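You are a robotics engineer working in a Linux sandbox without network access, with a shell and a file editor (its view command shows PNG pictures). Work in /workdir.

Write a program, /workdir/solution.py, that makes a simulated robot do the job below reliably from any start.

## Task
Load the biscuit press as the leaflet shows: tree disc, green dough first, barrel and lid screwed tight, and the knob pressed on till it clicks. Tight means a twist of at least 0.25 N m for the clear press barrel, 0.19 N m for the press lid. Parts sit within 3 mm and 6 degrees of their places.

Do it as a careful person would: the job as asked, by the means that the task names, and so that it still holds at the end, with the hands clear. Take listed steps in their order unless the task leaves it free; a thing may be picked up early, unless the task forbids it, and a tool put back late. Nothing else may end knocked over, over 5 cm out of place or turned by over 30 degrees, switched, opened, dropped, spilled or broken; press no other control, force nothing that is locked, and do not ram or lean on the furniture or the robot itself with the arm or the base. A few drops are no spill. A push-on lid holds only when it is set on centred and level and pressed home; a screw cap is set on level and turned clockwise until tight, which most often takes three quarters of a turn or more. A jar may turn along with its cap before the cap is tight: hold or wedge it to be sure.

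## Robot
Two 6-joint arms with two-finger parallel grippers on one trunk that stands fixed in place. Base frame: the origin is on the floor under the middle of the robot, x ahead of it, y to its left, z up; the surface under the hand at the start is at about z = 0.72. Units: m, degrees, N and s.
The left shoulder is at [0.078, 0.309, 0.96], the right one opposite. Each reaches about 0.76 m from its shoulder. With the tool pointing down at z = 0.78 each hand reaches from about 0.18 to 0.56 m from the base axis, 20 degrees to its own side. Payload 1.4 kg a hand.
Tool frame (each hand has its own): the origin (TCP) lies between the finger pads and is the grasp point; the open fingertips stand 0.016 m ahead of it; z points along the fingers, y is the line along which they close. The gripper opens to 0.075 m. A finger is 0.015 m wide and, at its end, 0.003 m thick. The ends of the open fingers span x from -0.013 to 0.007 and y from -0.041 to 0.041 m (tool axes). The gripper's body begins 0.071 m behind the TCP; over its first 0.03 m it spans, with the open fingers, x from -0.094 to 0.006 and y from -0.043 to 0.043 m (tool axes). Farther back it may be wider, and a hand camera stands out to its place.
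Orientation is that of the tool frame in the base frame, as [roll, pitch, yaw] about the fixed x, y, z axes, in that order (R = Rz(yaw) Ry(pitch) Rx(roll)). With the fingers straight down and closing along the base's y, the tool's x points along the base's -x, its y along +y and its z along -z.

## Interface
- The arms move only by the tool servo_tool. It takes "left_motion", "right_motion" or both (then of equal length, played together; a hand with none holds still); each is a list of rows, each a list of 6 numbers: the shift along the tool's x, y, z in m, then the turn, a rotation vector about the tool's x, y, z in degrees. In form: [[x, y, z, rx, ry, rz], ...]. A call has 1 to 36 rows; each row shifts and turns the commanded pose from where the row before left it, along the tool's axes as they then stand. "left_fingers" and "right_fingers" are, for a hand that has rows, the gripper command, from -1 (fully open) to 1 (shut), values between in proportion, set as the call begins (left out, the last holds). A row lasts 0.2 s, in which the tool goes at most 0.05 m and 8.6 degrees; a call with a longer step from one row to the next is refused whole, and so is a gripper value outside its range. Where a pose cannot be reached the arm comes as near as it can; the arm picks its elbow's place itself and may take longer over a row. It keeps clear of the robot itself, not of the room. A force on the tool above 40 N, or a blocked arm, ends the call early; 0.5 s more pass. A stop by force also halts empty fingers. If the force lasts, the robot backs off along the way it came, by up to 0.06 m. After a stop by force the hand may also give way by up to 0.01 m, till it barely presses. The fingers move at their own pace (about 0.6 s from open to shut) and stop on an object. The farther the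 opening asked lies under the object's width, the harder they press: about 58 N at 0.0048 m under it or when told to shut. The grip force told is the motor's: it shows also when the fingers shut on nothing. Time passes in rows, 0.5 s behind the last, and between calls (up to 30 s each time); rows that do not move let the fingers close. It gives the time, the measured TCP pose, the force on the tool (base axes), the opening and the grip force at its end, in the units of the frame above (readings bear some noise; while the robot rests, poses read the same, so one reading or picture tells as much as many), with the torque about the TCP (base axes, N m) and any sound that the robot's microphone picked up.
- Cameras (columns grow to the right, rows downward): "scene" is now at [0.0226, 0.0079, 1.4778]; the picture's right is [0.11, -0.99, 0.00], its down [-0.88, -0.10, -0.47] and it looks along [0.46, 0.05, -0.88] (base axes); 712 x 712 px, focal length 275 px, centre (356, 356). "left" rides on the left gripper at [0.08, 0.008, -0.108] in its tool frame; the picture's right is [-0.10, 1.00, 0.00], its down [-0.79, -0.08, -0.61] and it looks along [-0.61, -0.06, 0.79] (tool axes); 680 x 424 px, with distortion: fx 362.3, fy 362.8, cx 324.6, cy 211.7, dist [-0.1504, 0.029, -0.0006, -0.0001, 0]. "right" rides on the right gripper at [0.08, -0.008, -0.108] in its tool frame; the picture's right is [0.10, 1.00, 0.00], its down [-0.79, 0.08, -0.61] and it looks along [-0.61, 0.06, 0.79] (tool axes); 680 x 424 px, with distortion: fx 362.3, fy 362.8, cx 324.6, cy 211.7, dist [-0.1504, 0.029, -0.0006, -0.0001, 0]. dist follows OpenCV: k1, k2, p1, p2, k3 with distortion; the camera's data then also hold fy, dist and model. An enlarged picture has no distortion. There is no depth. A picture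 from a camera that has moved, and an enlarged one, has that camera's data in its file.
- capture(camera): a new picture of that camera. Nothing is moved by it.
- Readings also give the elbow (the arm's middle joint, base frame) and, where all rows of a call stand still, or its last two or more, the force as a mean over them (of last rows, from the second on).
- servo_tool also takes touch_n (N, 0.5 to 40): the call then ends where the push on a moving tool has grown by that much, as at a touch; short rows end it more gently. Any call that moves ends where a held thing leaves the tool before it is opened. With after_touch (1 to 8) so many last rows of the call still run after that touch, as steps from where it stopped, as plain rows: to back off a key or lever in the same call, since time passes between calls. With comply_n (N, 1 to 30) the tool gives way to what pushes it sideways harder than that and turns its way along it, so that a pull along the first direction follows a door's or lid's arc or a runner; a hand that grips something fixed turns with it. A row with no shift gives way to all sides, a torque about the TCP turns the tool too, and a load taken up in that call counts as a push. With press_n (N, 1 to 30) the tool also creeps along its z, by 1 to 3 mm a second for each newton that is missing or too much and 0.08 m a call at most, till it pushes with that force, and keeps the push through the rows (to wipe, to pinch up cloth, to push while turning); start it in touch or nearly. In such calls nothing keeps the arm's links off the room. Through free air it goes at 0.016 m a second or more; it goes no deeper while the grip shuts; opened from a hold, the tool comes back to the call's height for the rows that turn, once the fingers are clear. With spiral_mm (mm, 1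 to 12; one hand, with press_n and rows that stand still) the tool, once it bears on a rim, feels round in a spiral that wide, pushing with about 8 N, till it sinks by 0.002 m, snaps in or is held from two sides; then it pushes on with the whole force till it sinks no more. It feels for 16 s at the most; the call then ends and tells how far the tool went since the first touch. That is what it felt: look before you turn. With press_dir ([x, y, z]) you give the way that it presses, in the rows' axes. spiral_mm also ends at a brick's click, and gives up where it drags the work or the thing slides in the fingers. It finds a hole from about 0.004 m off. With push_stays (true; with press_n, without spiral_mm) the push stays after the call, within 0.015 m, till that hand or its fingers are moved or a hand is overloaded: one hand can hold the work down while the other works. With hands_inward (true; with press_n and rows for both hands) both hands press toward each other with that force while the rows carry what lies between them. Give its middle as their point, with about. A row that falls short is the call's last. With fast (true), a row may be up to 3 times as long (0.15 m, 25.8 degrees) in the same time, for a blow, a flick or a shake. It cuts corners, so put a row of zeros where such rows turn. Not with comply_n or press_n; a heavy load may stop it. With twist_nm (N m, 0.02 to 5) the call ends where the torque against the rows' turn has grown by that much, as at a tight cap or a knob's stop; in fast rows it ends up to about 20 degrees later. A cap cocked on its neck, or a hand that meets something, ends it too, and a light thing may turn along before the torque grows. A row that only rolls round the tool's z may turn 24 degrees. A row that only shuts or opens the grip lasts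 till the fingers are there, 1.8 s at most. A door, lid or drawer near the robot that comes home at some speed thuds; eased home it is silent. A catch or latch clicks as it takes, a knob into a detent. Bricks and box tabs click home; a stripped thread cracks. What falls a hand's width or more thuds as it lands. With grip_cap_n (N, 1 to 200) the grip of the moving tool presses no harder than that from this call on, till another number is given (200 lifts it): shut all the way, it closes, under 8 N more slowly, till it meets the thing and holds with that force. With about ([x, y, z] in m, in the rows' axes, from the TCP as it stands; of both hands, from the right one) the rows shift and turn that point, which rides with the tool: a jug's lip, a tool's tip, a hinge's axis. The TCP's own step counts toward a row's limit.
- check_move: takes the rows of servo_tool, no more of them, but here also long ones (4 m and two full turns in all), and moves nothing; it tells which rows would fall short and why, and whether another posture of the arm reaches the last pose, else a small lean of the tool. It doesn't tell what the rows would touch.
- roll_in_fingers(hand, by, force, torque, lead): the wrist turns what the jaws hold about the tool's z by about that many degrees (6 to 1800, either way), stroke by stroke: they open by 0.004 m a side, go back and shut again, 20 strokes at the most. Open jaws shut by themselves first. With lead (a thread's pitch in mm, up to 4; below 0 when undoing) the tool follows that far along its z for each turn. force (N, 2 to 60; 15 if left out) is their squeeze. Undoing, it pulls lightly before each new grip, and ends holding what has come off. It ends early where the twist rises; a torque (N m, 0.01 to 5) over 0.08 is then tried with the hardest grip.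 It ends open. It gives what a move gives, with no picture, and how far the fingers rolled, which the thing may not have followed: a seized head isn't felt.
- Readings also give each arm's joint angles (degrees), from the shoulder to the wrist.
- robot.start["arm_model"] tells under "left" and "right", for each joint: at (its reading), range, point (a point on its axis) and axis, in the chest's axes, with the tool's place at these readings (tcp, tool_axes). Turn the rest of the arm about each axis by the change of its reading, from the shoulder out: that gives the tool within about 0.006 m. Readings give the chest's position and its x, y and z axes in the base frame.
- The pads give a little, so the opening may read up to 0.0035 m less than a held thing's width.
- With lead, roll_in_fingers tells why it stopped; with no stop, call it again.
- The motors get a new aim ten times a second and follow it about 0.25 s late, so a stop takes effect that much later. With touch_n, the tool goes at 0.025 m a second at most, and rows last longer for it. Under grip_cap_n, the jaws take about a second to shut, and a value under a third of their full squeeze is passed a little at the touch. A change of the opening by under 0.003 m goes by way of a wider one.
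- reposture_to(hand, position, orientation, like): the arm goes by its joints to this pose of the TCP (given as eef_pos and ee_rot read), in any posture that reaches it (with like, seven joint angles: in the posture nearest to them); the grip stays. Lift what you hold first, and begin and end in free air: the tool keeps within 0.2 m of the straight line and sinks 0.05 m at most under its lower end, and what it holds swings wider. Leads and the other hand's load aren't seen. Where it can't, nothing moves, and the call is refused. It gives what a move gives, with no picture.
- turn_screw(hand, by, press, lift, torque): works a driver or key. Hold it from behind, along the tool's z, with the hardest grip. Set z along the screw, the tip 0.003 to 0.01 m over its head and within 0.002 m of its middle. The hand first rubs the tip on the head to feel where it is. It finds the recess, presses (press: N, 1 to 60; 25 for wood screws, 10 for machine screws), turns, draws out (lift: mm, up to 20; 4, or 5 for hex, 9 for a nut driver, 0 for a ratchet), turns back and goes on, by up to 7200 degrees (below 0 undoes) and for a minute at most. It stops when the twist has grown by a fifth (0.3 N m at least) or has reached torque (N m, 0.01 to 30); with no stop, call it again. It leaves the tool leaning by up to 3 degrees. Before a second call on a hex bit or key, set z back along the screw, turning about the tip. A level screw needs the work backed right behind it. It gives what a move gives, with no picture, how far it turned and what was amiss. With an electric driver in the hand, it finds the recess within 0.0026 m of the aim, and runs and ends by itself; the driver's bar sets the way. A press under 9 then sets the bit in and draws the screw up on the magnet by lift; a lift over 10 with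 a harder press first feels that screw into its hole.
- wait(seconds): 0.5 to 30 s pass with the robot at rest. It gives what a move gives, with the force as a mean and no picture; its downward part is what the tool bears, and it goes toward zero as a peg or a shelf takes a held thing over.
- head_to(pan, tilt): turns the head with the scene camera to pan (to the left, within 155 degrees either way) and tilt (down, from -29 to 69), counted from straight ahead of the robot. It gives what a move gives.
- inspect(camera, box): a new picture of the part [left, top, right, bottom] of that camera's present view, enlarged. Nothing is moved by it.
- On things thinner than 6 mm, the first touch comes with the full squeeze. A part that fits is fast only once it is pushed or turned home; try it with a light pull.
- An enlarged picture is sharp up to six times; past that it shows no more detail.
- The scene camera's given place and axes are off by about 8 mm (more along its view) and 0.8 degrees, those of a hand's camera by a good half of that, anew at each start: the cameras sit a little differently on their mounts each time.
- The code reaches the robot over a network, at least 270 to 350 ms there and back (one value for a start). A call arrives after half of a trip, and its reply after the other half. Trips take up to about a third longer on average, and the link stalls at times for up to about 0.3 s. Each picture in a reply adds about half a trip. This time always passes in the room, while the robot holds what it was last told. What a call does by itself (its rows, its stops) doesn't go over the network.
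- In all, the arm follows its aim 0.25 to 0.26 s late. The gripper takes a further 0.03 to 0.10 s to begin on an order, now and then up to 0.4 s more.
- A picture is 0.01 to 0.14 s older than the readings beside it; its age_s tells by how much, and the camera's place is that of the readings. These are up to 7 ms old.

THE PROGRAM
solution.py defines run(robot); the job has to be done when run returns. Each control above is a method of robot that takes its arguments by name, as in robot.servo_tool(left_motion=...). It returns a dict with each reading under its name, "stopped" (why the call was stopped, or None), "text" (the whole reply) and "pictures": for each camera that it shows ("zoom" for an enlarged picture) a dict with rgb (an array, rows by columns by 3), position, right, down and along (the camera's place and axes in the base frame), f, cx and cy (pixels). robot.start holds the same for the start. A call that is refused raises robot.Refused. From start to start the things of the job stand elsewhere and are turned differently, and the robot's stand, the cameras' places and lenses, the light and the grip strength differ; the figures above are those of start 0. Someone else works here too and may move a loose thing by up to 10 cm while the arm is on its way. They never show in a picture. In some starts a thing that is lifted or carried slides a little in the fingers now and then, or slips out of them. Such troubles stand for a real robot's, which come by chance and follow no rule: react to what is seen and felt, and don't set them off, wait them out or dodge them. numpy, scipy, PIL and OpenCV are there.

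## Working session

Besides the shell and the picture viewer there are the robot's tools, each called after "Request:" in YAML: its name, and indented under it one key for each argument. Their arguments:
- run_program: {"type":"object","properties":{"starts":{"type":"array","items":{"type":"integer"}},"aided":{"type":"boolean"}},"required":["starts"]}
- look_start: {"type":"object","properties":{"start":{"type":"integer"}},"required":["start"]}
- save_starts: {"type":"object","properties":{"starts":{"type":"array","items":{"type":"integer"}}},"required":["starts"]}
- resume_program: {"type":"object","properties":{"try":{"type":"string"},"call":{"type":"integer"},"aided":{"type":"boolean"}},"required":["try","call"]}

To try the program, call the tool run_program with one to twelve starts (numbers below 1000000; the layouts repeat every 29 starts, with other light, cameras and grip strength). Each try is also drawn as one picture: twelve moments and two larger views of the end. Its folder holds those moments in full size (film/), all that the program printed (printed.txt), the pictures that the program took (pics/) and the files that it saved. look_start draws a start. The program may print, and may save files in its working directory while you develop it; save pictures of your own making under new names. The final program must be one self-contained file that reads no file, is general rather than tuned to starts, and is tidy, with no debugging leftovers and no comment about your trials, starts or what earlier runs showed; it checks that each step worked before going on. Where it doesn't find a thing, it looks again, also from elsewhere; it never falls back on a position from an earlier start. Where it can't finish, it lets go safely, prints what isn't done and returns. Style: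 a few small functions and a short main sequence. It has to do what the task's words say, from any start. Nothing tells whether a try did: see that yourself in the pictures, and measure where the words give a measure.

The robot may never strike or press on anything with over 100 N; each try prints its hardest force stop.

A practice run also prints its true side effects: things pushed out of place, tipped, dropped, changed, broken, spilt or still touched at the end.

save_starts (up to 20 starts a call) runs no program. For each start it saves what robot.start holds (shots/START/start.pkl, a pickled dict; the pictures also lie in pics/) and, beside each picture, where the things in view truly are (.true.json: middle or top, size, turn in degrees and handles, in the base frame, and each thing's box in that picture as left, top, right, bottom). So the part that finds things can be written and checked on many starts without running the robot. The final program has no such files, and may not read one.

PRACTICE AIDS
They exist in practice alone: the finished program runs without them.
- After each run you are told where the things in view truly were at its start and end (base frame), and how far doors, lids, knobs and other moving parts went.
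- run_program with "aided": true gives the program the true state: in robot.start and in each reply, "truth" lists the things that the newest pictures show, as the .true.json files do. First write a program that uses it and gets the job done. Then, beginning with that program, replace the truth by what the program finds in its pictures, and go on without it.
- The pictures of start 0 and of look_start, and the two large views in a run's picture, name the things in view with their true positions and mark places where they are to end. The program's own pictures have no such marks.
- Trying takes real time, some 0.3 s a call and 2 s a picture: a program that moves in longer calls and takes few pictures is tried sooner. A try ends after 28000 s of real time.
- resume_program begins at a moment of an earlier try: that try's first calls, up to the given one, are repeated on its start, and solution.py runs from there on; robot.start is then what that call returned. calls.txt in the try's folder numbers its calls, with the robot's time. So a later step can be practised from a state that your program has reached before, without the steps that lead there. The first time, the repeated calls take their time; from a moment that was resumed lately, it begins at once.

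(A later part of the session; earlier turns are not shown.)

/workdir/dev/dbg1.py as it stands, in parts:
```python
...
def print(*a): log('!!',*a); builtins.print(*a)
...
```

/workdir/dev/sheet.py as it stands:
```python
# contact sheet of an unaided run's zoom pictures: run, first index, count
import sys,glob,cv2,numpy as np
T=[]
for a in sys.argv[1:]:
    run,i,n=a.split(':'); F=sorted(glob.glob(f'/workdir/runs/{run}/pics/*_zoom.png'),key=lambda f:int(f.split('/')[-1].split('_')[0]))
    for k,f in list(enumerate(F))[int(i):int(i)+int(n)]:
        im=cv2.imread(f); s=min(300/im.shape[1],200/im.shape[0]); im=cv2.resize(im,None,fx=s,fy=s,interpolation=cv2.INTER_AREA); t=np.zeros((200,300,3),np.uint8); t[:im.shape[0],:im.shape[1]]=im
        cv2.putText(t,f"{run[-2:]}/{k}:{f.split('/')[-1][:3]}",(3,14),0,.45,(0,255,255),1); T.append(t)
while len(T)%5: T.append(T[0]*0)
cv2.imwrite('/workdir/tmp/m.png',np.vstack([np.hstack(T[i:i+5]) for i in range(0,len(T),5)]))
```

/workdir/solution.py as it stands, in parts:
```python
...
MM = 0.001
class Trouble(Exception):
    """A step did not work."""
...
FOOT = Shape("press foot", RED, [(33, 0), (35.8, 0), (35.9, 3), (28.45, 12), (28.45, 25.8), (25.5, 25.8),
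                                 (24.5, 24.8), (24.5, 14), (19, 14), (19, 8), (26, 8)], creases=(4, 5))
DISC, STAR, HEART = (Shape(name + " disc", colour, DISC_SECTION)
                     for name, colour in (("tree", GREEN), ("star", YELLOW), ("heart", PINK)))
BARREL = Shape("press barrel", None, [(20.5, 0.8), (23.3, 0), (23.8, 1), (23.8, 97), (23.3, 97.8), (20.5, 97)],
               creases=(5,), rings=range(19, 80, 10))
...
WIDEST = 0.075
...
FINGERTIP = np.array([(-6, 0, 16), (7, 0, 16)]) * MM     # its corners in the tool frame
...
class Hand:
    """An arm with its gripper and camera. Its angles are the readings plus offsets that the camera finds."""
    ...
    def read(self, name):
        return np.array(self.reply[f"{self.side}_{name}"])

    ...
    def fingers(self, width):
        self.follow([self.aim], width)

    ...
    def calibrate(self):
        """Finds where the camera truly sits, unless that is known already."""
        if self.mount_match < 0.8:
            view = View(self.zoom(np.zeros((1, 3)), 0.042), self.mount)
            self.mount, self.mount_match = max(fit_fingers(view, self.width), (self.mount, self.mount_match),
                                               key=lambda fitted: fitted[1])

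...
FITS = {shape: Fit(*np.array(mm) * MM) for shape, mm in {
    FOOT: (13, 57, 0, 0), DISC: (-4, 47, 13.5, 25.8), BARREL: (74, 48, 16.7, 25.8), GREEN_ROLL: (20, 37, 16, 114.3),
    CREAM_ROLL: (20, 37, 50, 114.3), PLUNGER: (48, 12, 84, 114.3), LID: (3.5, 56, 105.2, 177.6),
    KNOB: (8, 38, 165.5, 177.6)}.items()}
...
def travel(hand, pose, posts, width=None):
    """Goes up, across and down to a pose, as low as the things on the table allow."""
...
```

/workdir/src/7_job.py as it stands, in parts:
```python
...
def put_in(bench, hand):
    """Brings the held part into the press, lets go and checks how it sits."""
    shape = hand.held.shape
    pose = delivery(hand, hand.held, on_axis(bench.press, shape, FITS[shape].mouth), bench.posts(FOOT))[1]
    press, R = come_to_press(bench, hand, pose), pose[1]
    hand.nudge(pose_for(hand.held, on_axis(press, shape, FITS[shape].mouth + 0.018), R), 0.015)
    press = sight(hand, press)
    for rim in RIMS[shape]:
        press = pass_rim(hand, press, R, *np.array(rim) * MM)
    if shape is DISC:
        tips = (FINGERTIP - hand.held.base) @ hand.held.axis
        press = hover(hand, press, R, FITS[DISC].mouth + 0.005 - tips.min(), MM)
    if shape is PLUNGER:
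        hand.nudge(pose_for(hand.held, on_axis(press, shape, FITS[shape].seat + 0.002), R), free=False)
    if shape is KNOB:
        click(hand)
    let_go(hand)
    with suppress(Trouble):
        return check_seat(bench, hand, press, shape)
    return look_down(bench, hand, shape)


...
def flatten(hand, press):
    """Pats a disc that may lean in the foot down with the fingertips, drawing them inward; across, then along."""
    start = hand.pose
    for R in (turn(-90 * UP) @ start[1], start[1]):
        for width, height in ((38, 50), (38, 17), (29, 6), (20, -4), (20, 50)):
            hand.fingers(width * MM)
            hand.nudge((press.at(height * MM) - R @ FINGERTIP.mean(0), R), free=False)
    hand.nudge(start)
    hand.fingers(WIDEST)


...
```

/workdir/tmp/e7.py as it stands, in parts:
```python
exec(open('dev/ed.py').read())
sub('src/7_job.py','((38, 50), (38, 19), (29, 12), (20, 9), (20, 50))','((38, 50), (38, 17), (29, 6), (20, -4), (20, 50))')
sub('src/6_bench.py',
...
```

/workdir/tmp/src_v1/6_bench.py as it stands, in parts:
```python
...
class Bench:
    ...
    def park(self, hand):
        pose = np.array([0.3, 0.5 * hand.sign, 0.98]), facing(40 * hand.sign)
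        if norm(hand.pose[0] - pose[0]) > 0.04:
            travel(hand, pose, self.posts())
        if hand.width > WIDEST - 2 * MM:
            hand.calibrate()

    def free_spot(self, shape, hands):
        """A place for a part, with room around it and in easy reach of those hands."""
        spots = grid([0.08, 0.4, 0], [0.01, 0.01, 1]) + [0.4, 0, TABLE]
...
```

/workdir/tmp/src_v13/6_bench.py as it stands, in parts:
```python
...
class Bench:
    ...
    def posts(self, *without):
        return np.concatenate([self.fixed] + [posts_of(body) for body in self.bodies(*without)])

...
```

View /workdir/runs/066_start265/film.png

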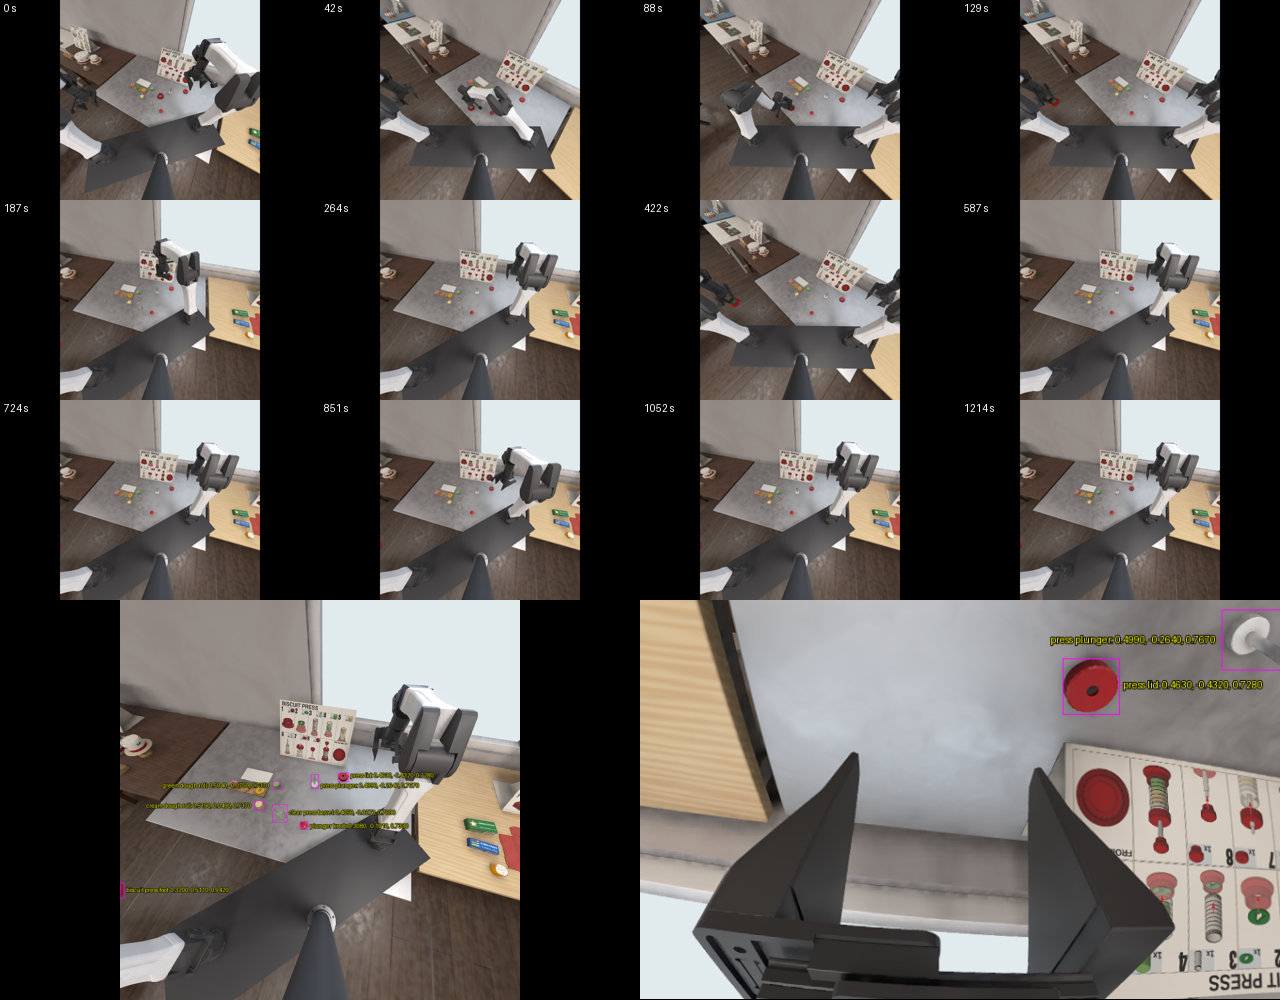

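```bash
cd /workdir; python3 dev/sheet.py 066_start265:4:15; cat src/6_bench.py
```

```text
# ---------------------------------------------------------------- the table

CELLS = np.mgrid[18:75:8, -64:65:8, :1].reshape(3, -1).T * 0.01 + UP * TABLE
PLAN = (np.mgrid[10:100, -70:71, :1] * 0.01).reshape(3, 90, 141).transpose(1, 2, 0) + UP * TABLE   # a point per cm
# The tilts at which a part that has fallen may come to rest.
TILTS = {DISC: [26], BARREL: [90], GREEN_ROLL: [22, 90], CREAM_ROLL: [22, 90], PLUNGER: [100], LID: [180, 90],
         KNOB: [180, 64]}
# For the pale parts, the weights of: contour fitted, edges on all sides, edges in all, colour inside.
WEIGHTS = {BARREL: (1.6, 0.8, 0, 0), PLUNGER: (0.97, 0.48, 0.48, -1), CREAM_ROLL: (0.55, 1.1, 0, 0)}


def panorama(robot, pan):
    """An enlarged view of the table from the head."""
    robot.head_to(pan=pan, tilt=60)
    lens = robot.start["pictures"]["scene"]
    side, middle, top = int(0.8 * lens["f"]), int(lens["cx"]), int(lens["cy"] - 0.42 * lens["f"])
    left, right = (robot.inspect(camera="scene", box=[x, top, x + side, top + side])["pictures"]["zoom"]
                   for x in (middle - side, middle))
    exposure = np.median((left["rgb"][:, -4:].mean(1) + 1) / (right["rgb"][:, :4].mean(1) + 1), 0)
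    return View({**left, "rgb": np.hstack([left["rgb"], right["rgb"] * exposure])}, camera_pose(left))


def resting(shape, axis=UP, floor=0.0):
    """The part with that axis, resting on a floor with its middle over the origin."""
    r, z = shape.section.T
    drop = ((shape.height / 2 - z) * axis[2] + r * norm(flat(axis))).max()
    return centred(shape, UP * (floor + drop), axis)


def stances(shape):
    """The ways in which a part may rest, in groups, the likeliest first."""
    yield [resting(shape, floor=0.02 if shape in (DISC, STAR, HEART) else 0)]
    for tilt in TILTS.get(shape, []):
        count = int(np.ceil(150 * shape.height * np.sin(np.radians(tilt)) + 6 * (tilt < 170)))
        yield [resting(shape, turn(UP * 360 * k / count) @ turn([0, tilt, 0]) @ UP) for k in range(count)]


def proof(view, body):
    """How surely a body is seen; 1 or more is sure. The press must show its red foot, the plunger no colour."""
    if isinstance(body.shape, Stack):
        red = search(view, body._replace(shape=FOOT), grid([3 * MM, 3 * MM, 0], [MM, MM, 1]), 1.5 * MM).match
        return (red > 0.06) * body.match / (0.43 if len(body.shape.rings) else 0.57)
    points, normals, kinds = body.contour(view.eye, 1.5 * MM)
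    sectors = heading((normals @ view.R).T) // 45
    every, *each = [agreement(view, (points[some], normals[some], kinds[some]), np.zeros((1, 3)), None, 0.5)[0]
                    for some in [slice(None)] + [sectors == k for k in set(sectors)]]
    inside = sample(view.rgb, view.pixels(points - 2 * MM * normals)[None])[0][kinds == OUTLINE] + 1
    signs = body.match, np.mean(each), every, np.mean(1 - inside.min(1) / inside.max(1))
    return np.dot(WEIGHTS.get(body.shape, (0.5, 1, 0, 0)), signs) + 0.03 * (body.axis[2] > 0.98)


def mistaken(view, body):
    """Whether a green part is more like the other one: the disc has a hole in its middle, the roll has none."""
    core = view.pixels(body.middle + grid([3 * MM, 3 * MM, 0], [MM, MM, 1]))
    solid = sample(view.coloured(GREEN), core[None]).mean() > 0.7
    return body.shape is (DISC if solid else GREEN_ROLL)


def spot(view, groups, cells, taken, vain):
    """The part, resting like one of the models in the cells, with its proof as match.

    It is not where other bodies stand, and less likely behind them or where a hand has looked in vain."""
    found = [groups[0][0]]
    for models in groups:
        for body in scan(view, models, cells):
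            axis = body.axis if angle(body.axis, UP) > 12 else UP
            middle = view.toward(body.middle, TABLE + models[0].middle[2])
            place = view.toward(middle, max(middle[2], TABLE + 0.015))
            apart = [norm(flat(place - other.middle)) / (body.shape.radius + other.shape.radius) for other in taken]
            if norm(middle - body.middle) < 0.05 and min(apart, default=1) > 0.8:
                doubts = [other.hides(view.eye, middle[None])[0] for other in taken]
                doubts += [other.shape is body.shape and norm(middle - other.middle) < 0.02 for other in vain]
                doubts += [abs(angle(body.axis, UP) - angle(models[0].axis, UP)) > 15]
                sure = proof(view, body) - 0.2 * any(doubts) - 0.5 * mistaken(view, body)
                found.append(centred(body.shape, middle, axis, sure))
    return best(found)


def likeliest(view, body):
    """The body, or the same part resting there in another way if that is seen more surely."""
    groups = stances(body.shape) if body.shape.colour and body.shape in TILTS and body.match < 0.9 else []
    rivals = [rival for models in groups for rival in scan(view, models, [body.middle - models[0].middle])]
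    return max([body, *rivals], key=lambda rival: proof(view, rival) + rival.match + 0.05 * (rival is body))


def wrong_way(view, barrel):
    """Whether the barrel is the other way round. Only the end that takes the lid is bevelled inside."""
    slant, edges = angle(view.eye - barrel.middle, barrel.axis), []
    near = barrel if slant < 90 else barrel.reversed
    ring = turn(np.arange(360)[:, None] * near.axis) @ swing(UP, near.axis)[:, 0]
    for radius, height in np.array([(20.5, 98), (21.5, 98), (20.5, 97)]) * MM:
        points = near.at(height) + ring * radius
        step = 0.2 * MM * unit(np.cross(np.cross(near.axis, ring), points - view.eye))
        outer, inner = sample(view.rgb, view.pixels(np.array([points + step, points - step])))
        edges.append(np.sqrt(norm(((outer - inner) * view.shows(points)[:, None]).reshape(-1, 15, 3).mean(1))).mean())
    bevel = (edges[1] + edges[2]) / 2 / (edges[0] + 1e-6)
    return bevel < 0.7 if slant < 60 else bevel > 1.2 and slant > 120


class Bench:
    """The robot, where the loose parts are, and which parts are in the press."""

    def __init__(self, robot):
        self.robot, self.hands = robot, [Hand(robot, side) for side in ("left", "right")]
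        self.parts, self.vain = {}, []                # loose parts as the head sees them; those no hand found there
        self.placed = []                              # parts as they were set down on the table
        self.loaded, self.needed = {FOOT: 0.0}, FOOT  # the heights of the parts in the press; the next one
        self.fixed, self.room = ROBOT, None           # other obstacles; how far the table is bare around each point

    def stack(self, *more):
        """The loaded parts, and more as they would sit if just put in."""
        added = {shape: FITS[shape].seat + THREADS.get(shape, 0) for shape in more}
        return Stack(list({**added, **self.loaded}.items()))

    @property
    def press(self):
        return self.parts[FOOT]._replace(shape=self.stack())

    @property
    def holder(self):
        return next((hand for hand in self.hands if hand.held), None)

    def by_reach(self, shape):
        return sorted(self.hands, key=lambda hand: norm(hand.outward(self.parts[shape].base)))

    def bodies(self, *without):
        """The things on the table. Unless a hand holds it, the needed part may be in the press already."""
        stack = self.stack() if self.holder and self.holder.held.shape is self.needed else self.stack(self.needed)
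        return [body._replace(shape=stack) if shape is FOOT else body
                for shape, body in self.parts.items() if shape not in without]

    def posts(self, *without):
        return np.concatenate([self.fixed] + [posts_of(body) for body in self.bodies(*without)])

    def park(self, hand):
        """Takes a hand out of the head's view; what it holds stays low and above the table."""
        pose = np.array([0.31, 0.51 * hand.sign, 0.97]), facing(40 * hand.sign, 10)
        if hand.held and not hand.grips(hand.held.shape):
            self.parts[hand.held.shape], hand.held = Body(hand.held.shape, flat(hand.load.middle) + UP * TABLE), None
        if hand.held:
            p = np.array([0.4, 0.38 * hand.sign, TABLE + 0.14 + FITS[hand.held.shape].tips])
            pose = hand.pose_at(raised(hand, (p, swing(hand.outward(hand.pose[0]), hand.outward(p)) @ hand.pose[1]), 0))
        elif hand.read("grasp_force") > 5:
            hand.fingers(hand.width + 0.015)
        if norm(hand.pose[0] - pose[0]) > 0.04:
            travel(hand, pose, self.posts(), None if hand.held else WIDEST)
        if hand.width > WIDEST - 2 * MM:
            hand.calibrate()
        hand.bound = []

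    def views(self):
        """Views of the table: from the head, then from each hand."""
        for pan in (0, 30, -30):
            yield panorama(self.robot, pan)
        for hand in self.hands:
            for x, y, yaw in () if hand.held else ((0.3, 0.2, -10), (0.45, 0.35, -70), (0.3, 0.36, 90)):
                pose = np.array([x, y * hand.sign, 0.98]), facing(yaw * hand.sign)
                travel(hand, hand.pose_at(raised(hand, pose, 0)), self.posts())
                eye, R = chain(hand.pose, hand.mount)
                view = View(hand.zoom(np.zeros((1, 3)), 0.2), (eye - hand.drift, R))
                self.park(hand)
                yield view

    def note(self, view, shape):
        """Finds a part in the view: where it was, near there, or anywhere; tells whether it did."""
        groups, tries = list(stances(shape)), []
        if shape is FOOT:
            groups = [[Body(stack, np.zeros(3))] for stack in (self.stack(), self.stack(self.needed))]
        if shape in self.parts:
            old, place = self.parts[shape], flat(self.parts[shape].middle) + UP * TABLE
            model = groups[0] if old.axis[2] > 0.98 else [resting(shape, old.axis)]
            tries = [([model], [place], 1), (groups, place + grid([0.08, 0.08, 0], [0.08, 0.08, 1]), 0.92)]
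        taken = [self.press if body.shape is FOOT else body for body in self.parts.values() if body.match]
        for some, cells, least in tries + [([models], CELLS, 1) for models in groups]:
            body = spot(view, some, cells, taken, self.vain)
            if body.match > (1 if shape is FOOT else least):
                turned = shape is BARREL and body.axis @ self.parts.get(shape, body).axis < -0.5
                self.parts[shape] = body.reversed if turned else body._replace(shape=shape)
                return True
        return False

    def chart(self, view):
        """Maps the room on the table. Red that is no part is on the leaflet, which the hands must keep clear of."""
        uv, known = view.pixels(PLAN), False
        for *point, radius in np.concatenate([balls_of(body) for body in self.bodies()]):
            known |= norm(uv - view.pixels(point)) * view.pitch(point) < 1.3 * radius + 0.01
        bare = known | (sample(view.bare(), uv) > 0.5)
        self.room = cv2.distanceTransform(np.uint8(bare), cv2.DIST_L2, 5) * 0.01
        red = view.coloured(REDDISH) * (view.rgb[..., 0] > 0.6 * np.median(view.rgb))
        red = ~known & (sample(cv2.blur(red, (9, 9)), uv) > 0.3)
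        front = PLAN[red & (red.cumsum(0) == 1)]
        self.fixed = np.concatenate([ROBOT, np.c_[front + UP * 0.27, np.full(len(front), 0.02)]])

    def survey(self, needed):
        """Parks the hands and finds the loose things, looking on till the foot and the needed one are seen."""
        self.needed = needed
        for hand in self.hands:
            self.park(hand)
        self.parts = {shape: body._replace(match=0.0) for shape, body in self.parts.items()}
        gone = list(self.loaded)[1:] + [hand.held.shape for hand in self.hands if hand.held]
        missing, first = [shape for shape in (*FITS, STAR, HEART) if shape not in gone], None
        for view in self.views():
            missing, first = [shape for shape in missing if not self.note(view, shape)], first or view
            if FOOT not in missing and needed not in missing:
                break
        if FOOT in missing:
            raise Trouble("the press foot is not found")
        if needed in missing:
            self.parts.pop(needed, None)
        self.chart(first)

    def merit(self, shape, hand):
        """For each point of the plan, how well a part would stand there: with room around it, and handy to reach."""
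        hands = self.hands if shape is FOOT or norm(hand.outward(self.press.base)) > 0.47 else [hand]
        posts, x, y = self.posts(shape), PLAN[..., 0], abs(PLAN[..., 1])
        room = (norm(PLAN[..., None, :2] - posts[:, :2]) - posts[:, 3]).min(2)
        far = abs(np.array([norm(hand.outward(PLAN)) for hand in hands]) - 0.35)
        apart = np.minimum(room, 0.08) + np.minimum(room, 0.13) / 3
        bare = 9 * np.minimum(self.room, shape.radius + 0.025) + np.minimum(self.room, 0.09) / 3
        effort = np.maximum(far.max(0), 0.04) / 3 + np.maximum(far.min(0), 0.06) * 2 + y / 50 + np.maximum(y, 0.4)
        return apart + bare - effort + 2 * np.minimum(x, 0.33) + 0.4 * np.minimum(x, INLAND + 0.02)

    def free_spots(self, shape, hand):
        """Up to five places, well apart, where a part may be put; the best first, and rather new ones."""
        merit, spots = self.merit(shape, hand), []
        merit -= sum(0.1 * (norm(flat(PLAN - body.middle)) < 0.05) for body in self.placed[:-2] if body.shape is shape)
        least = merit.max() - 0.15
        while len(spots) < 5 and merit.max() > least:
            spots.append(PLAN.reshape(-1, 3)[merit.argmax()])
            merit -= norm(PLAN - spots[-1]) < 0.1
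        return spots

    def retreat(self, part):
        """A place for the press that is close by, but farther from a part."""
        merit = self.merit(FOOT, None) + 2 * norm(PLAN - part.middle) - (norm(PLAN - self.press.base) > 0.1)
        return PLAN.reshape(-1, 3)[merit.argmax()]

    def handy(self):
        """Whether the press stands about as well as it can."""
        merit = self.merit(FOOT, None).ravel()
        return merit[norm(PLAN - self.press.base).argmin()] > merit.max() - 0.025
```

View /workdir/tmp/m.png

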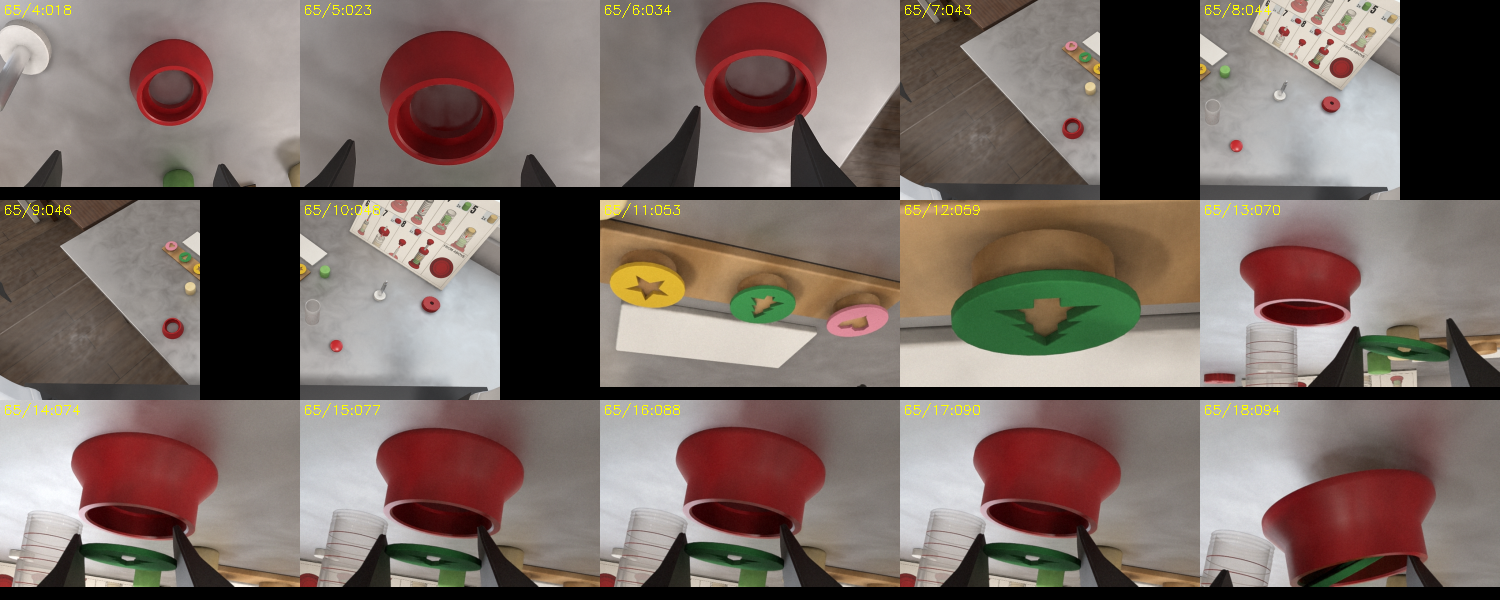

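```bash
cd /workdir; python3 - <<'E'
import cv2,numpy as np,glob
F=sorted(glob.glob('runs/066_start265/pics/*_zoom.png'),key=lambda f:int(f.split('/')[-1].split('_')[0]))
print(F[17:26])
T=[cv2.resize(cv2.imread(f),(680,424)) for f in F[17:21]]
cv2.imwrite('tmp/m.png',np.vstack([np.hstack(T[:2]),np.hstack(T[2:])]))
E
for n in 090 094 099; do cat runs/066_start265/pics/${n}_zoom.json | tr -d ' \n' | cut -c1-400; echo; done; cat src/5_plan.py; sed -n 95,150p src/2_shapes.py
```

```text
['runs/066_start265/pics/090_zoom.png', 'runs/066_start265/pics/094_zoom.png', 'runs/066_start265/pics/099_zoom.png', 'runs/066_start265/pics/118_zoom.png', 'runs/066_start265/pics/119_zoom.png', 'runs/066_start265/pics/121_zoom.png', 'runs/066_start265/pics/122_zoom.png', 'runs/066_start265/pics/125_zoom.png', 'runs/066_start265/pics/126_zoom.png']
{"position":[0.2692,0.198,0.7863],"right":[0.6892,0.713,-0.1285],"down":[0.1428,0.0403,0.9889],"along":[0.7103,-0.6999,-0.0742],"f":699.4,"cx":292.1,"cy":400.4,"age_s":0.046}

{"position":[0.2701,0.1959,0.7866],"right":[0.7001,0.6998,-0.1417],"down":[0.1409,0.0592,0.9883],"along":[0.7,-0.7119,-0.0571],"f":798.3,"cx":261.3,"cy":488.9,"age_s":0.026}

{"position":[0.3136,0.0356,0.9227],"right":[-0.767,0.6405,-0.0376],"down":[0.4818,0.6137,0.6254],"along":[0.4237,0.4616,-0.7793],"f":746.7,"cx":331.8,"cy":451.5,"age_s":0.02}

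# ---------------------------------------------------------------- planning

PAD = np.array([0.001, 0.0, 0.012])       # the point between the pads through which a gripped part's axis runs
INLAND = 0.36                             # from this x on, a carried part is well over the table
THREADS = {BARREL: 0.0045, LID: 0.0045}   # how much higher a part sits before it is screwed down
LEANS = {BARREL: 15, PLUNGER: 30}         # the most that the tool may lean as it puts a part in, if not 45
ROBOT = np.array([(-10, 0, 0.86, 10.16), (0.06, 0.3, 1, 0.05), (0.06, -0.3, 1, 0.05)])   # trunk and shoulders as posts

# The fingertips' height on a part, its width there, its height in the press, and its height as it enters.
Fit = namedtuple("Fit", "tips width seat mouth")
FITS = {shape: Fit(*np.array(mm) * MM) for shape, mm in {
    FOOT: (13, 57, 0, 0), DISC: (-4, 47, 13.5, 25.8), BARREL: (74, 48, 16.7, 25.8), GREEN_ROLL: (20, 37, 16, 114.3),
    CREAM_ROLL: (20, 37, 50, 114.3), PLUNGER: (48, 12, 84, 114.3), LID: (3.5, 56, 105.2, 177.6),
    KNOB: (8, 38, 165.5, 177.6)}.items()}


def opening(shape):
    return min(FITS[shape].width + 0.03, WIDEST)


def hand_hull(width):
    """Balls (x, y, z, radius) in the tool frame that stand for the fingers, gripper, wrist and camera."""
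    levels = [(16, -6, 4.5, -3), (3, -16, 4, 1), (-10, -27, 6, 2), (-35, -46, 14, 4), (-64, -70, 26, 6)]
    fingers = [(x, side * (width / MM / 2 + y), z, r) for z, back, y, r in levels
               for x in np.linspace(back, 7, 3) for side in (-1, 0, 1)]
    boxes = [((-44, 0, -85), (45, 45, 12), 10), ((-44, 0, -150), (12, 12, 35), 24), ((88, 0, -120), (9, 16, 9), 19),
             ((35, 0, -135), (25, 1, 1), 15)]
    balls = [np.c_[grid(half, half) + middle, np.full(27, r)] for middle, half, r in boxes]
    return np.concatenate([fingers, *balls]) * MM


def balls_of(body):
    """Balls (x, y, z, radius) that cover a body."""
    heights = np.linspace(0, body.shape.height, 2 + int(body.shape.height / 0.025))
    return np.array([(*body.at(z), body.shape.radius_at(z)) for z in heights])


def posts_of(body):
    """Upright cylinders (x, y, top, radius) that cover a body."""
    posts = balls_of(body)
    posts[:, 2] += posts[:, 3] * norm(flat(body.axis))
    posts[:-1, 2] = np.maximum(posts[:-1, 2], posts[1:, 2])
    return posts


def clearance(p, R, hull, posts):
    """For each tool pose: how far the hull stays from the posts, and how far above the table."""
    points = p[:, None] + hull[:, :3] @ R.transpose(0, 2, 1)
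    beside = np.hypot(points[..., :1] - posts[:, 0], points[..., 1:2] - posts[:, 1]) - posts[:, 3]
    apart = np.maximum(beside, points[..., 2:] - posts[:, 2]).min(2, initial=1.0)
    return (apart - hull[:, 3]).min(1), (points[..., 2] - hull[:, 3]).min(1) - TABLE


def gripped(shape, lean):
    """A part in the tool frame, gripped with the tool leaning against its axis; the barrel, by its nearer end."""
    axis = UP @ facing(0, lean)
    corner = 0.0065 * abs(axis[0]) + 0.004 * abs(axis[2])
    height = min(FITS[shape].tips + corner, shape.height - 0.003 - corner if abs(lean) > 70 else 1)
    if shape is BARREL and abs(lean) > 90:
        height = shape.height - height
    return Body(shape, PAD - axis * height, axis)


def pose_for(held, place, R):
    """The tool pose nearest to orientation R that brings a held part to a place."""
    R = swing(R @ held.axis, place.axis) @ R
    return place.base - R @ held.base, R


def lookout(hand, p, R, sight):
    """Draws tool positions back till the camera has the point `sight` well in its picture."""
    eye, along = p + R @ hand.mount[0], R @ hand.mount[1][:, 2]
    ahead, steepest = unit(flat(along)), np.minimum(np.arcsin(-along[..., 2]) + np.radians(21), 1.5)
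    short = (eye - sight)[..., 2] / np.tan(steepest) - ((sight - eye) * ahead).sum(-1)
    return p - ahead * np.clip(short, 0, 0.16)[..., None]


def approach(hand, held, place, rise, sight, posts, aside=0.0):
    """The best side from which to come down on a place: its score, and the pose from which to look first.

    A part in the hand would hide the sight, so that pose may lie aside."""
    R = turn(np.arange(0, 360, 10)[:, None] * place.axis) @ swing(held.axis, place.axis)
    p = place.base - R @ held.base
    first = lookout(hand, p + UP * (rise + 0.015 + (0 if aside else 2.5 * hand.unsure)), R, sight) + R[..., 1] * aside
    stops = [p, p + UP * rise / 2, p + UP * rise, (p + UP * rise + first) / 2, first]
    q = np.array([joints(hand.sign, stop + hand.drift, R) for stop in stops])
    score, free, bent = np.full(len(R), -np.inf), hand.leeway(q).min(0), q[..., 2].min(0)
    ok, hull = (free > 2) & (bent > 40), hand_hull(opening(held.shape))
    if ok.any():
        apart, above = np.min([clearance(stop[ok], R[ok], hull, posts) for stop in stops], 0)
        for stop in stops[3:] if aside else []:
            apart = np.minimum(apart, clearance(stop[ok], R[ok], balls_of(held), posts)[0])
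        room = np.minimum(apart, 6 * above) / MM
        ease = np.minimum(free, 20) + np.minimum(bent, 60) - abs(q[0, :, 5]) / 10 - abs(q[0, :, 4] - 90) / 5
        ease -= 400 * np.maximum(INLAND - first[:, 0], 0) if aside else 0
        ease -= 150 * abs(R[:, 2, 1]) + 16 * sum(norm(turn_of(R @ failed.T)) < 30 for failed in hand.failed) ** 1.5
        score[ok] = np.where(room < 6, room - 30, np.minimum(room, 12) + (np.minimum(room, 30) + ease[ok]) / 4)
    return score.max(), (first[score.argmax()] + hand.drift, R[score.argmax()])


def delivery(hand, held, place, posts):
    """The approach for a part that is held."""
    sight = np.r_[place.base[:2], TABLE]
    return max((approach(hand, held, place, 0.015, sight, posts, aside) for aside in (-0.06, 0.06)),
               key=lambda option: option[0])


def raised(hand, pose, height):
    """Joint angles for the pose lifted to at least that height, and drawn in or out as far as the reach asks."""
    p = np.r_[pose[0][:2], max(pose[0][2], height)]
    q = joints(hand.sign, p - np.outer(sorted(np.arange(-0.1, 0.3, 0.01), key=abs), unit(hand.outward(p))), pose[1])
    return q[np.minimum(hand.leeway(q), 1).argmax()]


def travel(hand, pose, posts, width=None):
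    """Goes up, across and down to a pose, as low as the things on the table allow."""
    hand.bound = [pose[1]]
    hull, ways = np.concatenate([hand_hull(WIDEST)] + ([balls_of(hand.held)] if hand.held else [])), []
    tall = posts[:, 2] > TABLE + 0.25
    for height in np.arange(TABLE + 0.05, TABLE + 0.37, 0.02):
        ends = np.array([raised(hand, hand.pose, height), raised(hand, pose, height)])
        if hand.leeway(ends).min() > -2:
            across = np.linspace(*ends, 2 + int(np.ptp(ends, axis=0).max() / (4 if hand.held else 5)))
            p, R = map(np.array, zip(*[hand.pose_at(q) for q in across]))
            room = min(np.min(clearance(p - hand.drift, R, hull, posts[~tall])), 0.03)
            ways.append((room + min(clearance(p - hand.drift, R, hull, posts[tall])[0].min(), 0.005), across))
    if not ways:
        raise Trouble("no way leads there")
    across = max(ways, key=lambda way: way[0])[1]
    hand.follow([*hand.line(hand.pose, hand.pose_at(across[0]), 0.025), *across], width)
    hand.learn(np.sign(across[-1] - across[0]) * (abs(across[-1] - across[0]) > 2))
    hand.settle(pose, (8, 8, 8), 1, step=0.02)


ROLL_SECTION = [(0, 0), (16.5, 0), (17.8, 0.7), (18.5, 2), (18.75, 16.9), (18.5, 31.8), (17.8, 33.1), (16.5, 33.8),
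                (0, 33.8)]
FOOT = Shape("press foot", RED, [(33, 0), (35.8, 0), (35.9, 3), (28.45, 12), (28.45, 25.8), (25.5, 25.8),
                                 (24.5, 24.8), (24.5, 14), (19, 14), (19, 8), (26, 8)], creases=(4, 5))
DISC, STAR, HEART = (Shape(name + " disc", colour, DISC_SECTION)
                     for name, colour in (("tree", GREEN), ("star", YELLOW), ("heart", PINK)))
BARREL = Shape("press barrel", None, [(20.5, 0.8), (23.3, 0), (23.8, 1), (23.8, 97), (23.3, 97.8), (20.5, 97)],
               creases=(5,), rings=range(19, 80, 10))
ROLLS = GREEN_ROLL, CREAM_ROLL = [Shape(name + " dough roll", colour, ROLL_SECTION)
                                  for name, colour in (("green", GREEN), ("cream", CREAM))]
PLUNGER = Shape("press plunger", None, [(0, 0), (19.9, 0), (19.9, 10), (19, 11), (6, 11), (6, 79.2), (3.9, 80),
                                        (3.8, 92), (2, 93.6), (0, 93.6)], creases=(2,))
LID = Shape("press lid", RED, [(25, 0), (28, 0), (28, 14.2), (25.7, 16.9), (6.4, 16.9), (6.4, 10.8), (7.8, 9.4),
                               (25, 9.4)], creases=(4, 6))
KNOB = Shape("plunger knob", RED, [(4.3, 0), (13, 0), (14.3, 11), (19, 13.5), (19, 21), (13.7, 25.2), (0, 25.5),
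                                   (0, 12), (4.3, 12)], creases=(1, 4))


class Body(namedtuple("Body", "shape base axis match", defaults=(UP, 0.0))):
    """A part at a place: the middle of its underside, its axis, and the share of its contour that was seen."""

    def at(self, height):
        return self.base + self.axis * height

    @property
    def middle(self):
        return self.at(self.shape.height / 2)

    @property
    def seen(self):
        return self.match > (0.33 if len(self.shape.rings) else 0.47)

    @property
    def reversed(self):
        return self._replace(base=self.at(self.shape.height), axis=-self.axis)

    def carried(self, pose):
        return self._replace(base=pose[0] + pose[1] @ self.base, axis=pose[1] @ self.axis)

    def seen_from(self, pose):
        return self._replace(base=(self.base - pose[0]) @ pose[1], axis=self.axis @ pose[1])

    def contour(self, eye, spacing):
        R = swing(UP, self.axis)
        points, normals, kinds = self.shape.contour((eye - self.base) @ R, spacing)
        return points @ R.T + self.base, normals @ R.T, kinds

    def hides(self, eye, points):
        R = swing(UP, self.axis)
        return self.shape.hides((eye - self.base) @ R, (points - self.base) @ R)


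def centred(shape, middle, axis, match=0.0):
    return Body(shape, middle - axis * shape.height / 2, axis, match)
```

View /workdir/tmp/m.png

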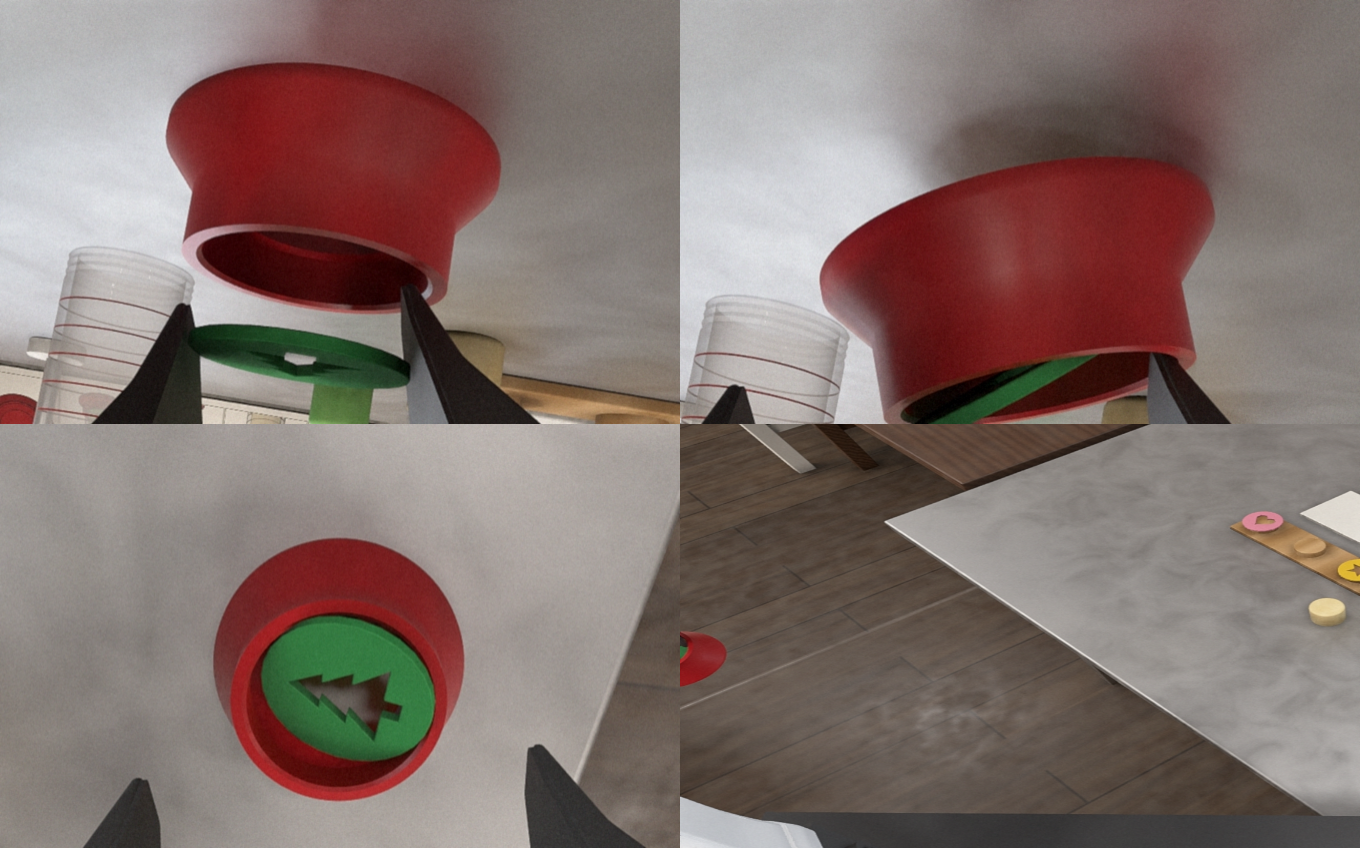

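```bash
cd /workdir; grep -l "_fingers': 0.466" runs/*/log.txt | wc -l; for f in $(grep -l "_fingers': 0.466" runs/*/log.txt); do echo $f; grep -B3 -A1 "_fingers': 0.466" $f | grep -v "_fingers'" | grep "^#" | sed 's/ T\[[^]]*\]//' | cut -c1-75 | head -4; done 2>/dev/null | tail -70
```

```text
14
runs/048_start100/log.txt
#84 t127.4 l [358.8 8. 762.1] F[1 -1 3] w37.5 g0 |tree [353, 20, 747] y-69.
#87 t130.3 l [359.7 6.2 755.1] F[-3 3 4] w29.4 g0 |foot [358, 15, 733] y-12
#90 t133.3 l [361.3 5.3 753.1] F[-3 2 3] w20.4 g0 |tree [356, 17, 748] y-14
#93 t136.6 l [358.3 9.8 784.1] F[-2 1 -1] w20.4 g0 |tree [353, 21, 748] y-7
runs/048_start101/log.txt
#74 t114.0 l [310. 2.4 768.4] F[0 1 7] w37.5 g0 |tree [311, 6, 743] y-63.0 
#77 t117.2 l [314.2 -2.3 763.5] F[1 0 6] w28.6 g0 |tree [311, 6, 743] y-64.
#80 t120.4 l [315.8 -3. 760.5] F[-1 -1 7] w20.4 g0 |tree [311, 6, 743] y-65
#83 t123.9 l [311. 3.3 785.3] F[0 0 -1] w20.4 g0 |foot [312, 2, 733] y144.0
runs/048_start102/log.txt
#104 t179.2 r [385.9 -83.2 768.9] F[-2 1 6] w38.0 g0 |tree [383, -79, 743] 
#107 t182.3 r [384.1 -83.8 754.3] F[-1 1 4] w29.3 g0 |tree [385, -80, 736] 
#109 t184.8 r [383.5 -82.8 754.2] F[-2 2 7] w20.1 g1 
#112 t188.2 r [386.1 -85.6 783.7] F[1 1 -2] w20.1 g0 |tree [385, -81, 735] 
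runs/048_start103/log.txt
#74 t115.9 l [359.9 -8. 764.2] F[1 0 4] w37.6 g0 |tree [359, 7, 736] y147.0
#77 t119.0 l [358.2 -6. 755.5] F[3 -1 6] w28.6 g0 |tree [359, 7, 736] y147.
#79 t121.6 l [358.1 -6.1 755.1] F[0 0 6] w19.7 g1 
#82 t125.3 l [356.6 -3.1 786.2] F[0 0 0] w19.6 g0 
runs/048_start96/log.txt
#77 t126.3 l [342.2 -11.6 762.2] F[-1 -1 4] w38.0 g0 |tree [342, -2, 736] y
#80 t129.4 l [339.3 -11.3 753.2] F[0 2 4] w29.0 g0 |tree [342, -2, 736] y14
#82 t132.3 l [340.1 -10.6 752.6] F[-1 2 4] w20.0 g0 
#85 t135.9 l [340.2 -11. 785.1] F[0 -1 -1] w20.0 g0 
runs/048_start97/log.txt
#81 t122.5 l [333.2 37.6 763.6] F[1 1 6] w37.7 g0 |foot [332, 45, 733] y-15
#84 t125.6 l [334. 38.8 762.8] F[0 0 9] w28.7 g0 
#87 t128.4 l [334.1 39.6 762.5] F[-1 2 10] w19.7 g0 
#90 t131.4 l [332.5 39.3 787.5] F[0 1 -1] w19.7 g0 |tree [334, 38, 743] y-9
runs/048_start98/log.txt
#71 t101.2 l [322.9 5.4 767.6] F[0 0 8] w37.8 g0 |tree [324, 9, 743] y34.0 
#74 t104.2 l [322.5 5.7 766.1] F[-1 -1 9] w28.9 g0 |foot [324, 13, 733] y10
#77 t107.2 l [321.6 4.7 753.6] F[0 0 6] w19.9 g0 
#80 t110.5 l [321.8 5.9 787.2] F[-1 1 -1] w19.9 g0 
runs/048_start99/log.txt
#68 t104.8 l [365.9 -70.1 769.9] F[1 -4 5] w37.6 g0 |tree [369, -47, 742] y
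#71 t107.8 l [367.2 -68.8 758.9] F[2 -4 6] w28.5 g0 |tree [371, -46, 736] y
#74 t110.8 l [366.7 -69.5 758.5] F[1 -2 5] w20.5 g0 
#77 t114.3 l [365.3 -66.8 787.1] F[0 0 -2] w20.5 g0 
runs/049_start62/log.txt
#74 t139.7 l [379.2 78.6 760.7] F[0 0 1] w38.0 g0 
#77 t142.6 l [379. 80.5 754.2] F[-3 1 6] w28.9 g0 |tree [379, 85, 736] y-17
#80 t145.7 l [379.3 80.4 753.3] F[0 0 12] w19.9 g0 
#83 t149.4 l [380.5 79.8 787.4] F[0 0 -1] w19.9 g0 
runs/056_start155/log.txt
#66 t98.9 r [442.6 -283.5 755.5] F[0 0 3] w38.0 g0 
#69 t102.7 r [442.7 -283.3 753.] F[0 0 8] w29.0 g0 
#72 t106.0 r [442.7 -282.3 752.4] F[0 -1 13] w19.8 g0 
#75 t109.8 r [443.6 -283.3 786.1] F[-2 0 1] w19.8 g0 
runs/057_start149/log.txt
#98 t135.5 l [380.9 95.7 762.7] F[0 0 8] w38.0 g0 
#101 t138.3 l [379.8 97.1 753.6] F[0 -1 8] w29.0 g0 |tree [378, 103, 736] y
#104 t141.5 l [379.8 97. 753.1] F[-1 0 12] w20.0 g1 
#107 t145.1 l [381.4 97.3 784.8] F[0 -1 -1] w20.0 g0 
runs/058_start149/log.txt
#78 t107.6 l [376.4 93.5 757.9] F[-1 -1 3] w38.0 g0 
#81 t110.6 l [375.5 94.1 753.9] F[-2 2 7] w29.0 g1 
#84 t113.8 l [376.7 95.6 753.2] F[-1 1 12] w20.0 g0 
#87 t117.4 l [377.2 94.2 788.1] F[-1 1 -1] w20.0 g0 
runs/059_start207/log.txt
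#80 t115.3 l [378.1 87.4 762.5] F[-1 0 4] w37.8 g0 
#83 t118.5 l [376.1 87.6 753.8] F[0 1 9] w29.0 g0 |tree [378, 93, 736] y-13
#86 t121.8 l [377.1 89. 753.2] F[0 1 13] w20.4 g2 
#89 t125.5 l [379.1 87.4 786.9] F[0 0 -1] w20.0 g0 
runs/064_start49/log.txt
#78 t106.8 l [310.5 -12.2 763.9] F[-1 0 4] w38.0 g0 |tree [310, -6, 735] y1
#81 t109.9 l [310.5 -11.7 755.] F[0 0 8] w29.0 g0 
#84 t113.1 l [310.5 -11.8 754.1] F[-2 2 11] w20.1 g1 
#87 t116.8 l [309.8 -10.3 784.7] F[2 -1 -2] w20.1 g0 
```

```bash
cd /workdir; python3 - <<'E'
def rep(f,old,new):
    s=open(f).read(); assert s.count(old)==1,(f,old); open(f,'w').write(s.replace(old,new))
rep('src/7_job.py',"        tips = (FINGERTIP - hand.held.base) @ hand.held.axis\n","        tips = (FINGERTIP - hand.held.base) @ hand.held.axis - FITS[FOOT].width / 2 * abs(hand.held.axis[1])\n")
rep('src/7_job.py',"R @ FINGERTIP.mean(0), R), free=False)","R @ FINGERTIP.mean(0), R), 0.005, free=False)")
rep('src/6_bench.py',"""            travel(hand, pose, self.posts(), None if hand.held else WIDEST)
        if hand.width > WIDEST - 2 * MM:
            hand.calibrate()
""","""            travel(hand, pose, self.posts())
        if not hand.held and hand.width < WIDEST - 2 * MM:
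            hand.fingers(WIDEST)
        if hand.width > WIDEST - 2 * MM:
            hand.calibrate()
""")
E
cat > dev/xflat.py <<'E'
# interrupts the first pat-down with the fingers in the foot; ends after the disc
_cs=check_seat; _st={'seat':0,'cut':0}
def check_seat(bench,hand,press,shape):
    if shape is DISC and not _st['seat']:
        _st['seat']=1; raise Trouble('FORCED unseen')
    return _cs(bench,hand,press,shape)
_nu=Hand.nudge
def nudge(self,*a,**k):
    _nu(self,*a,**k)
    if not self.held and 0.017<self.width<0.023 and not _st['cut']:
        _st['cut']=1; self.aim=self.aim; raise Trouble('FORCED cut')
Hand.nudge=nudge
_pe=persist
def persist(bench,step,shape):
    return shape is not BARREL and _pe(bench,step,shape)
E
sh mk.sh dev/xflat.py; echo "LIMIT=500" >> solution.py; awk 'length>120' src/*.py
```

```text
(no output)
```

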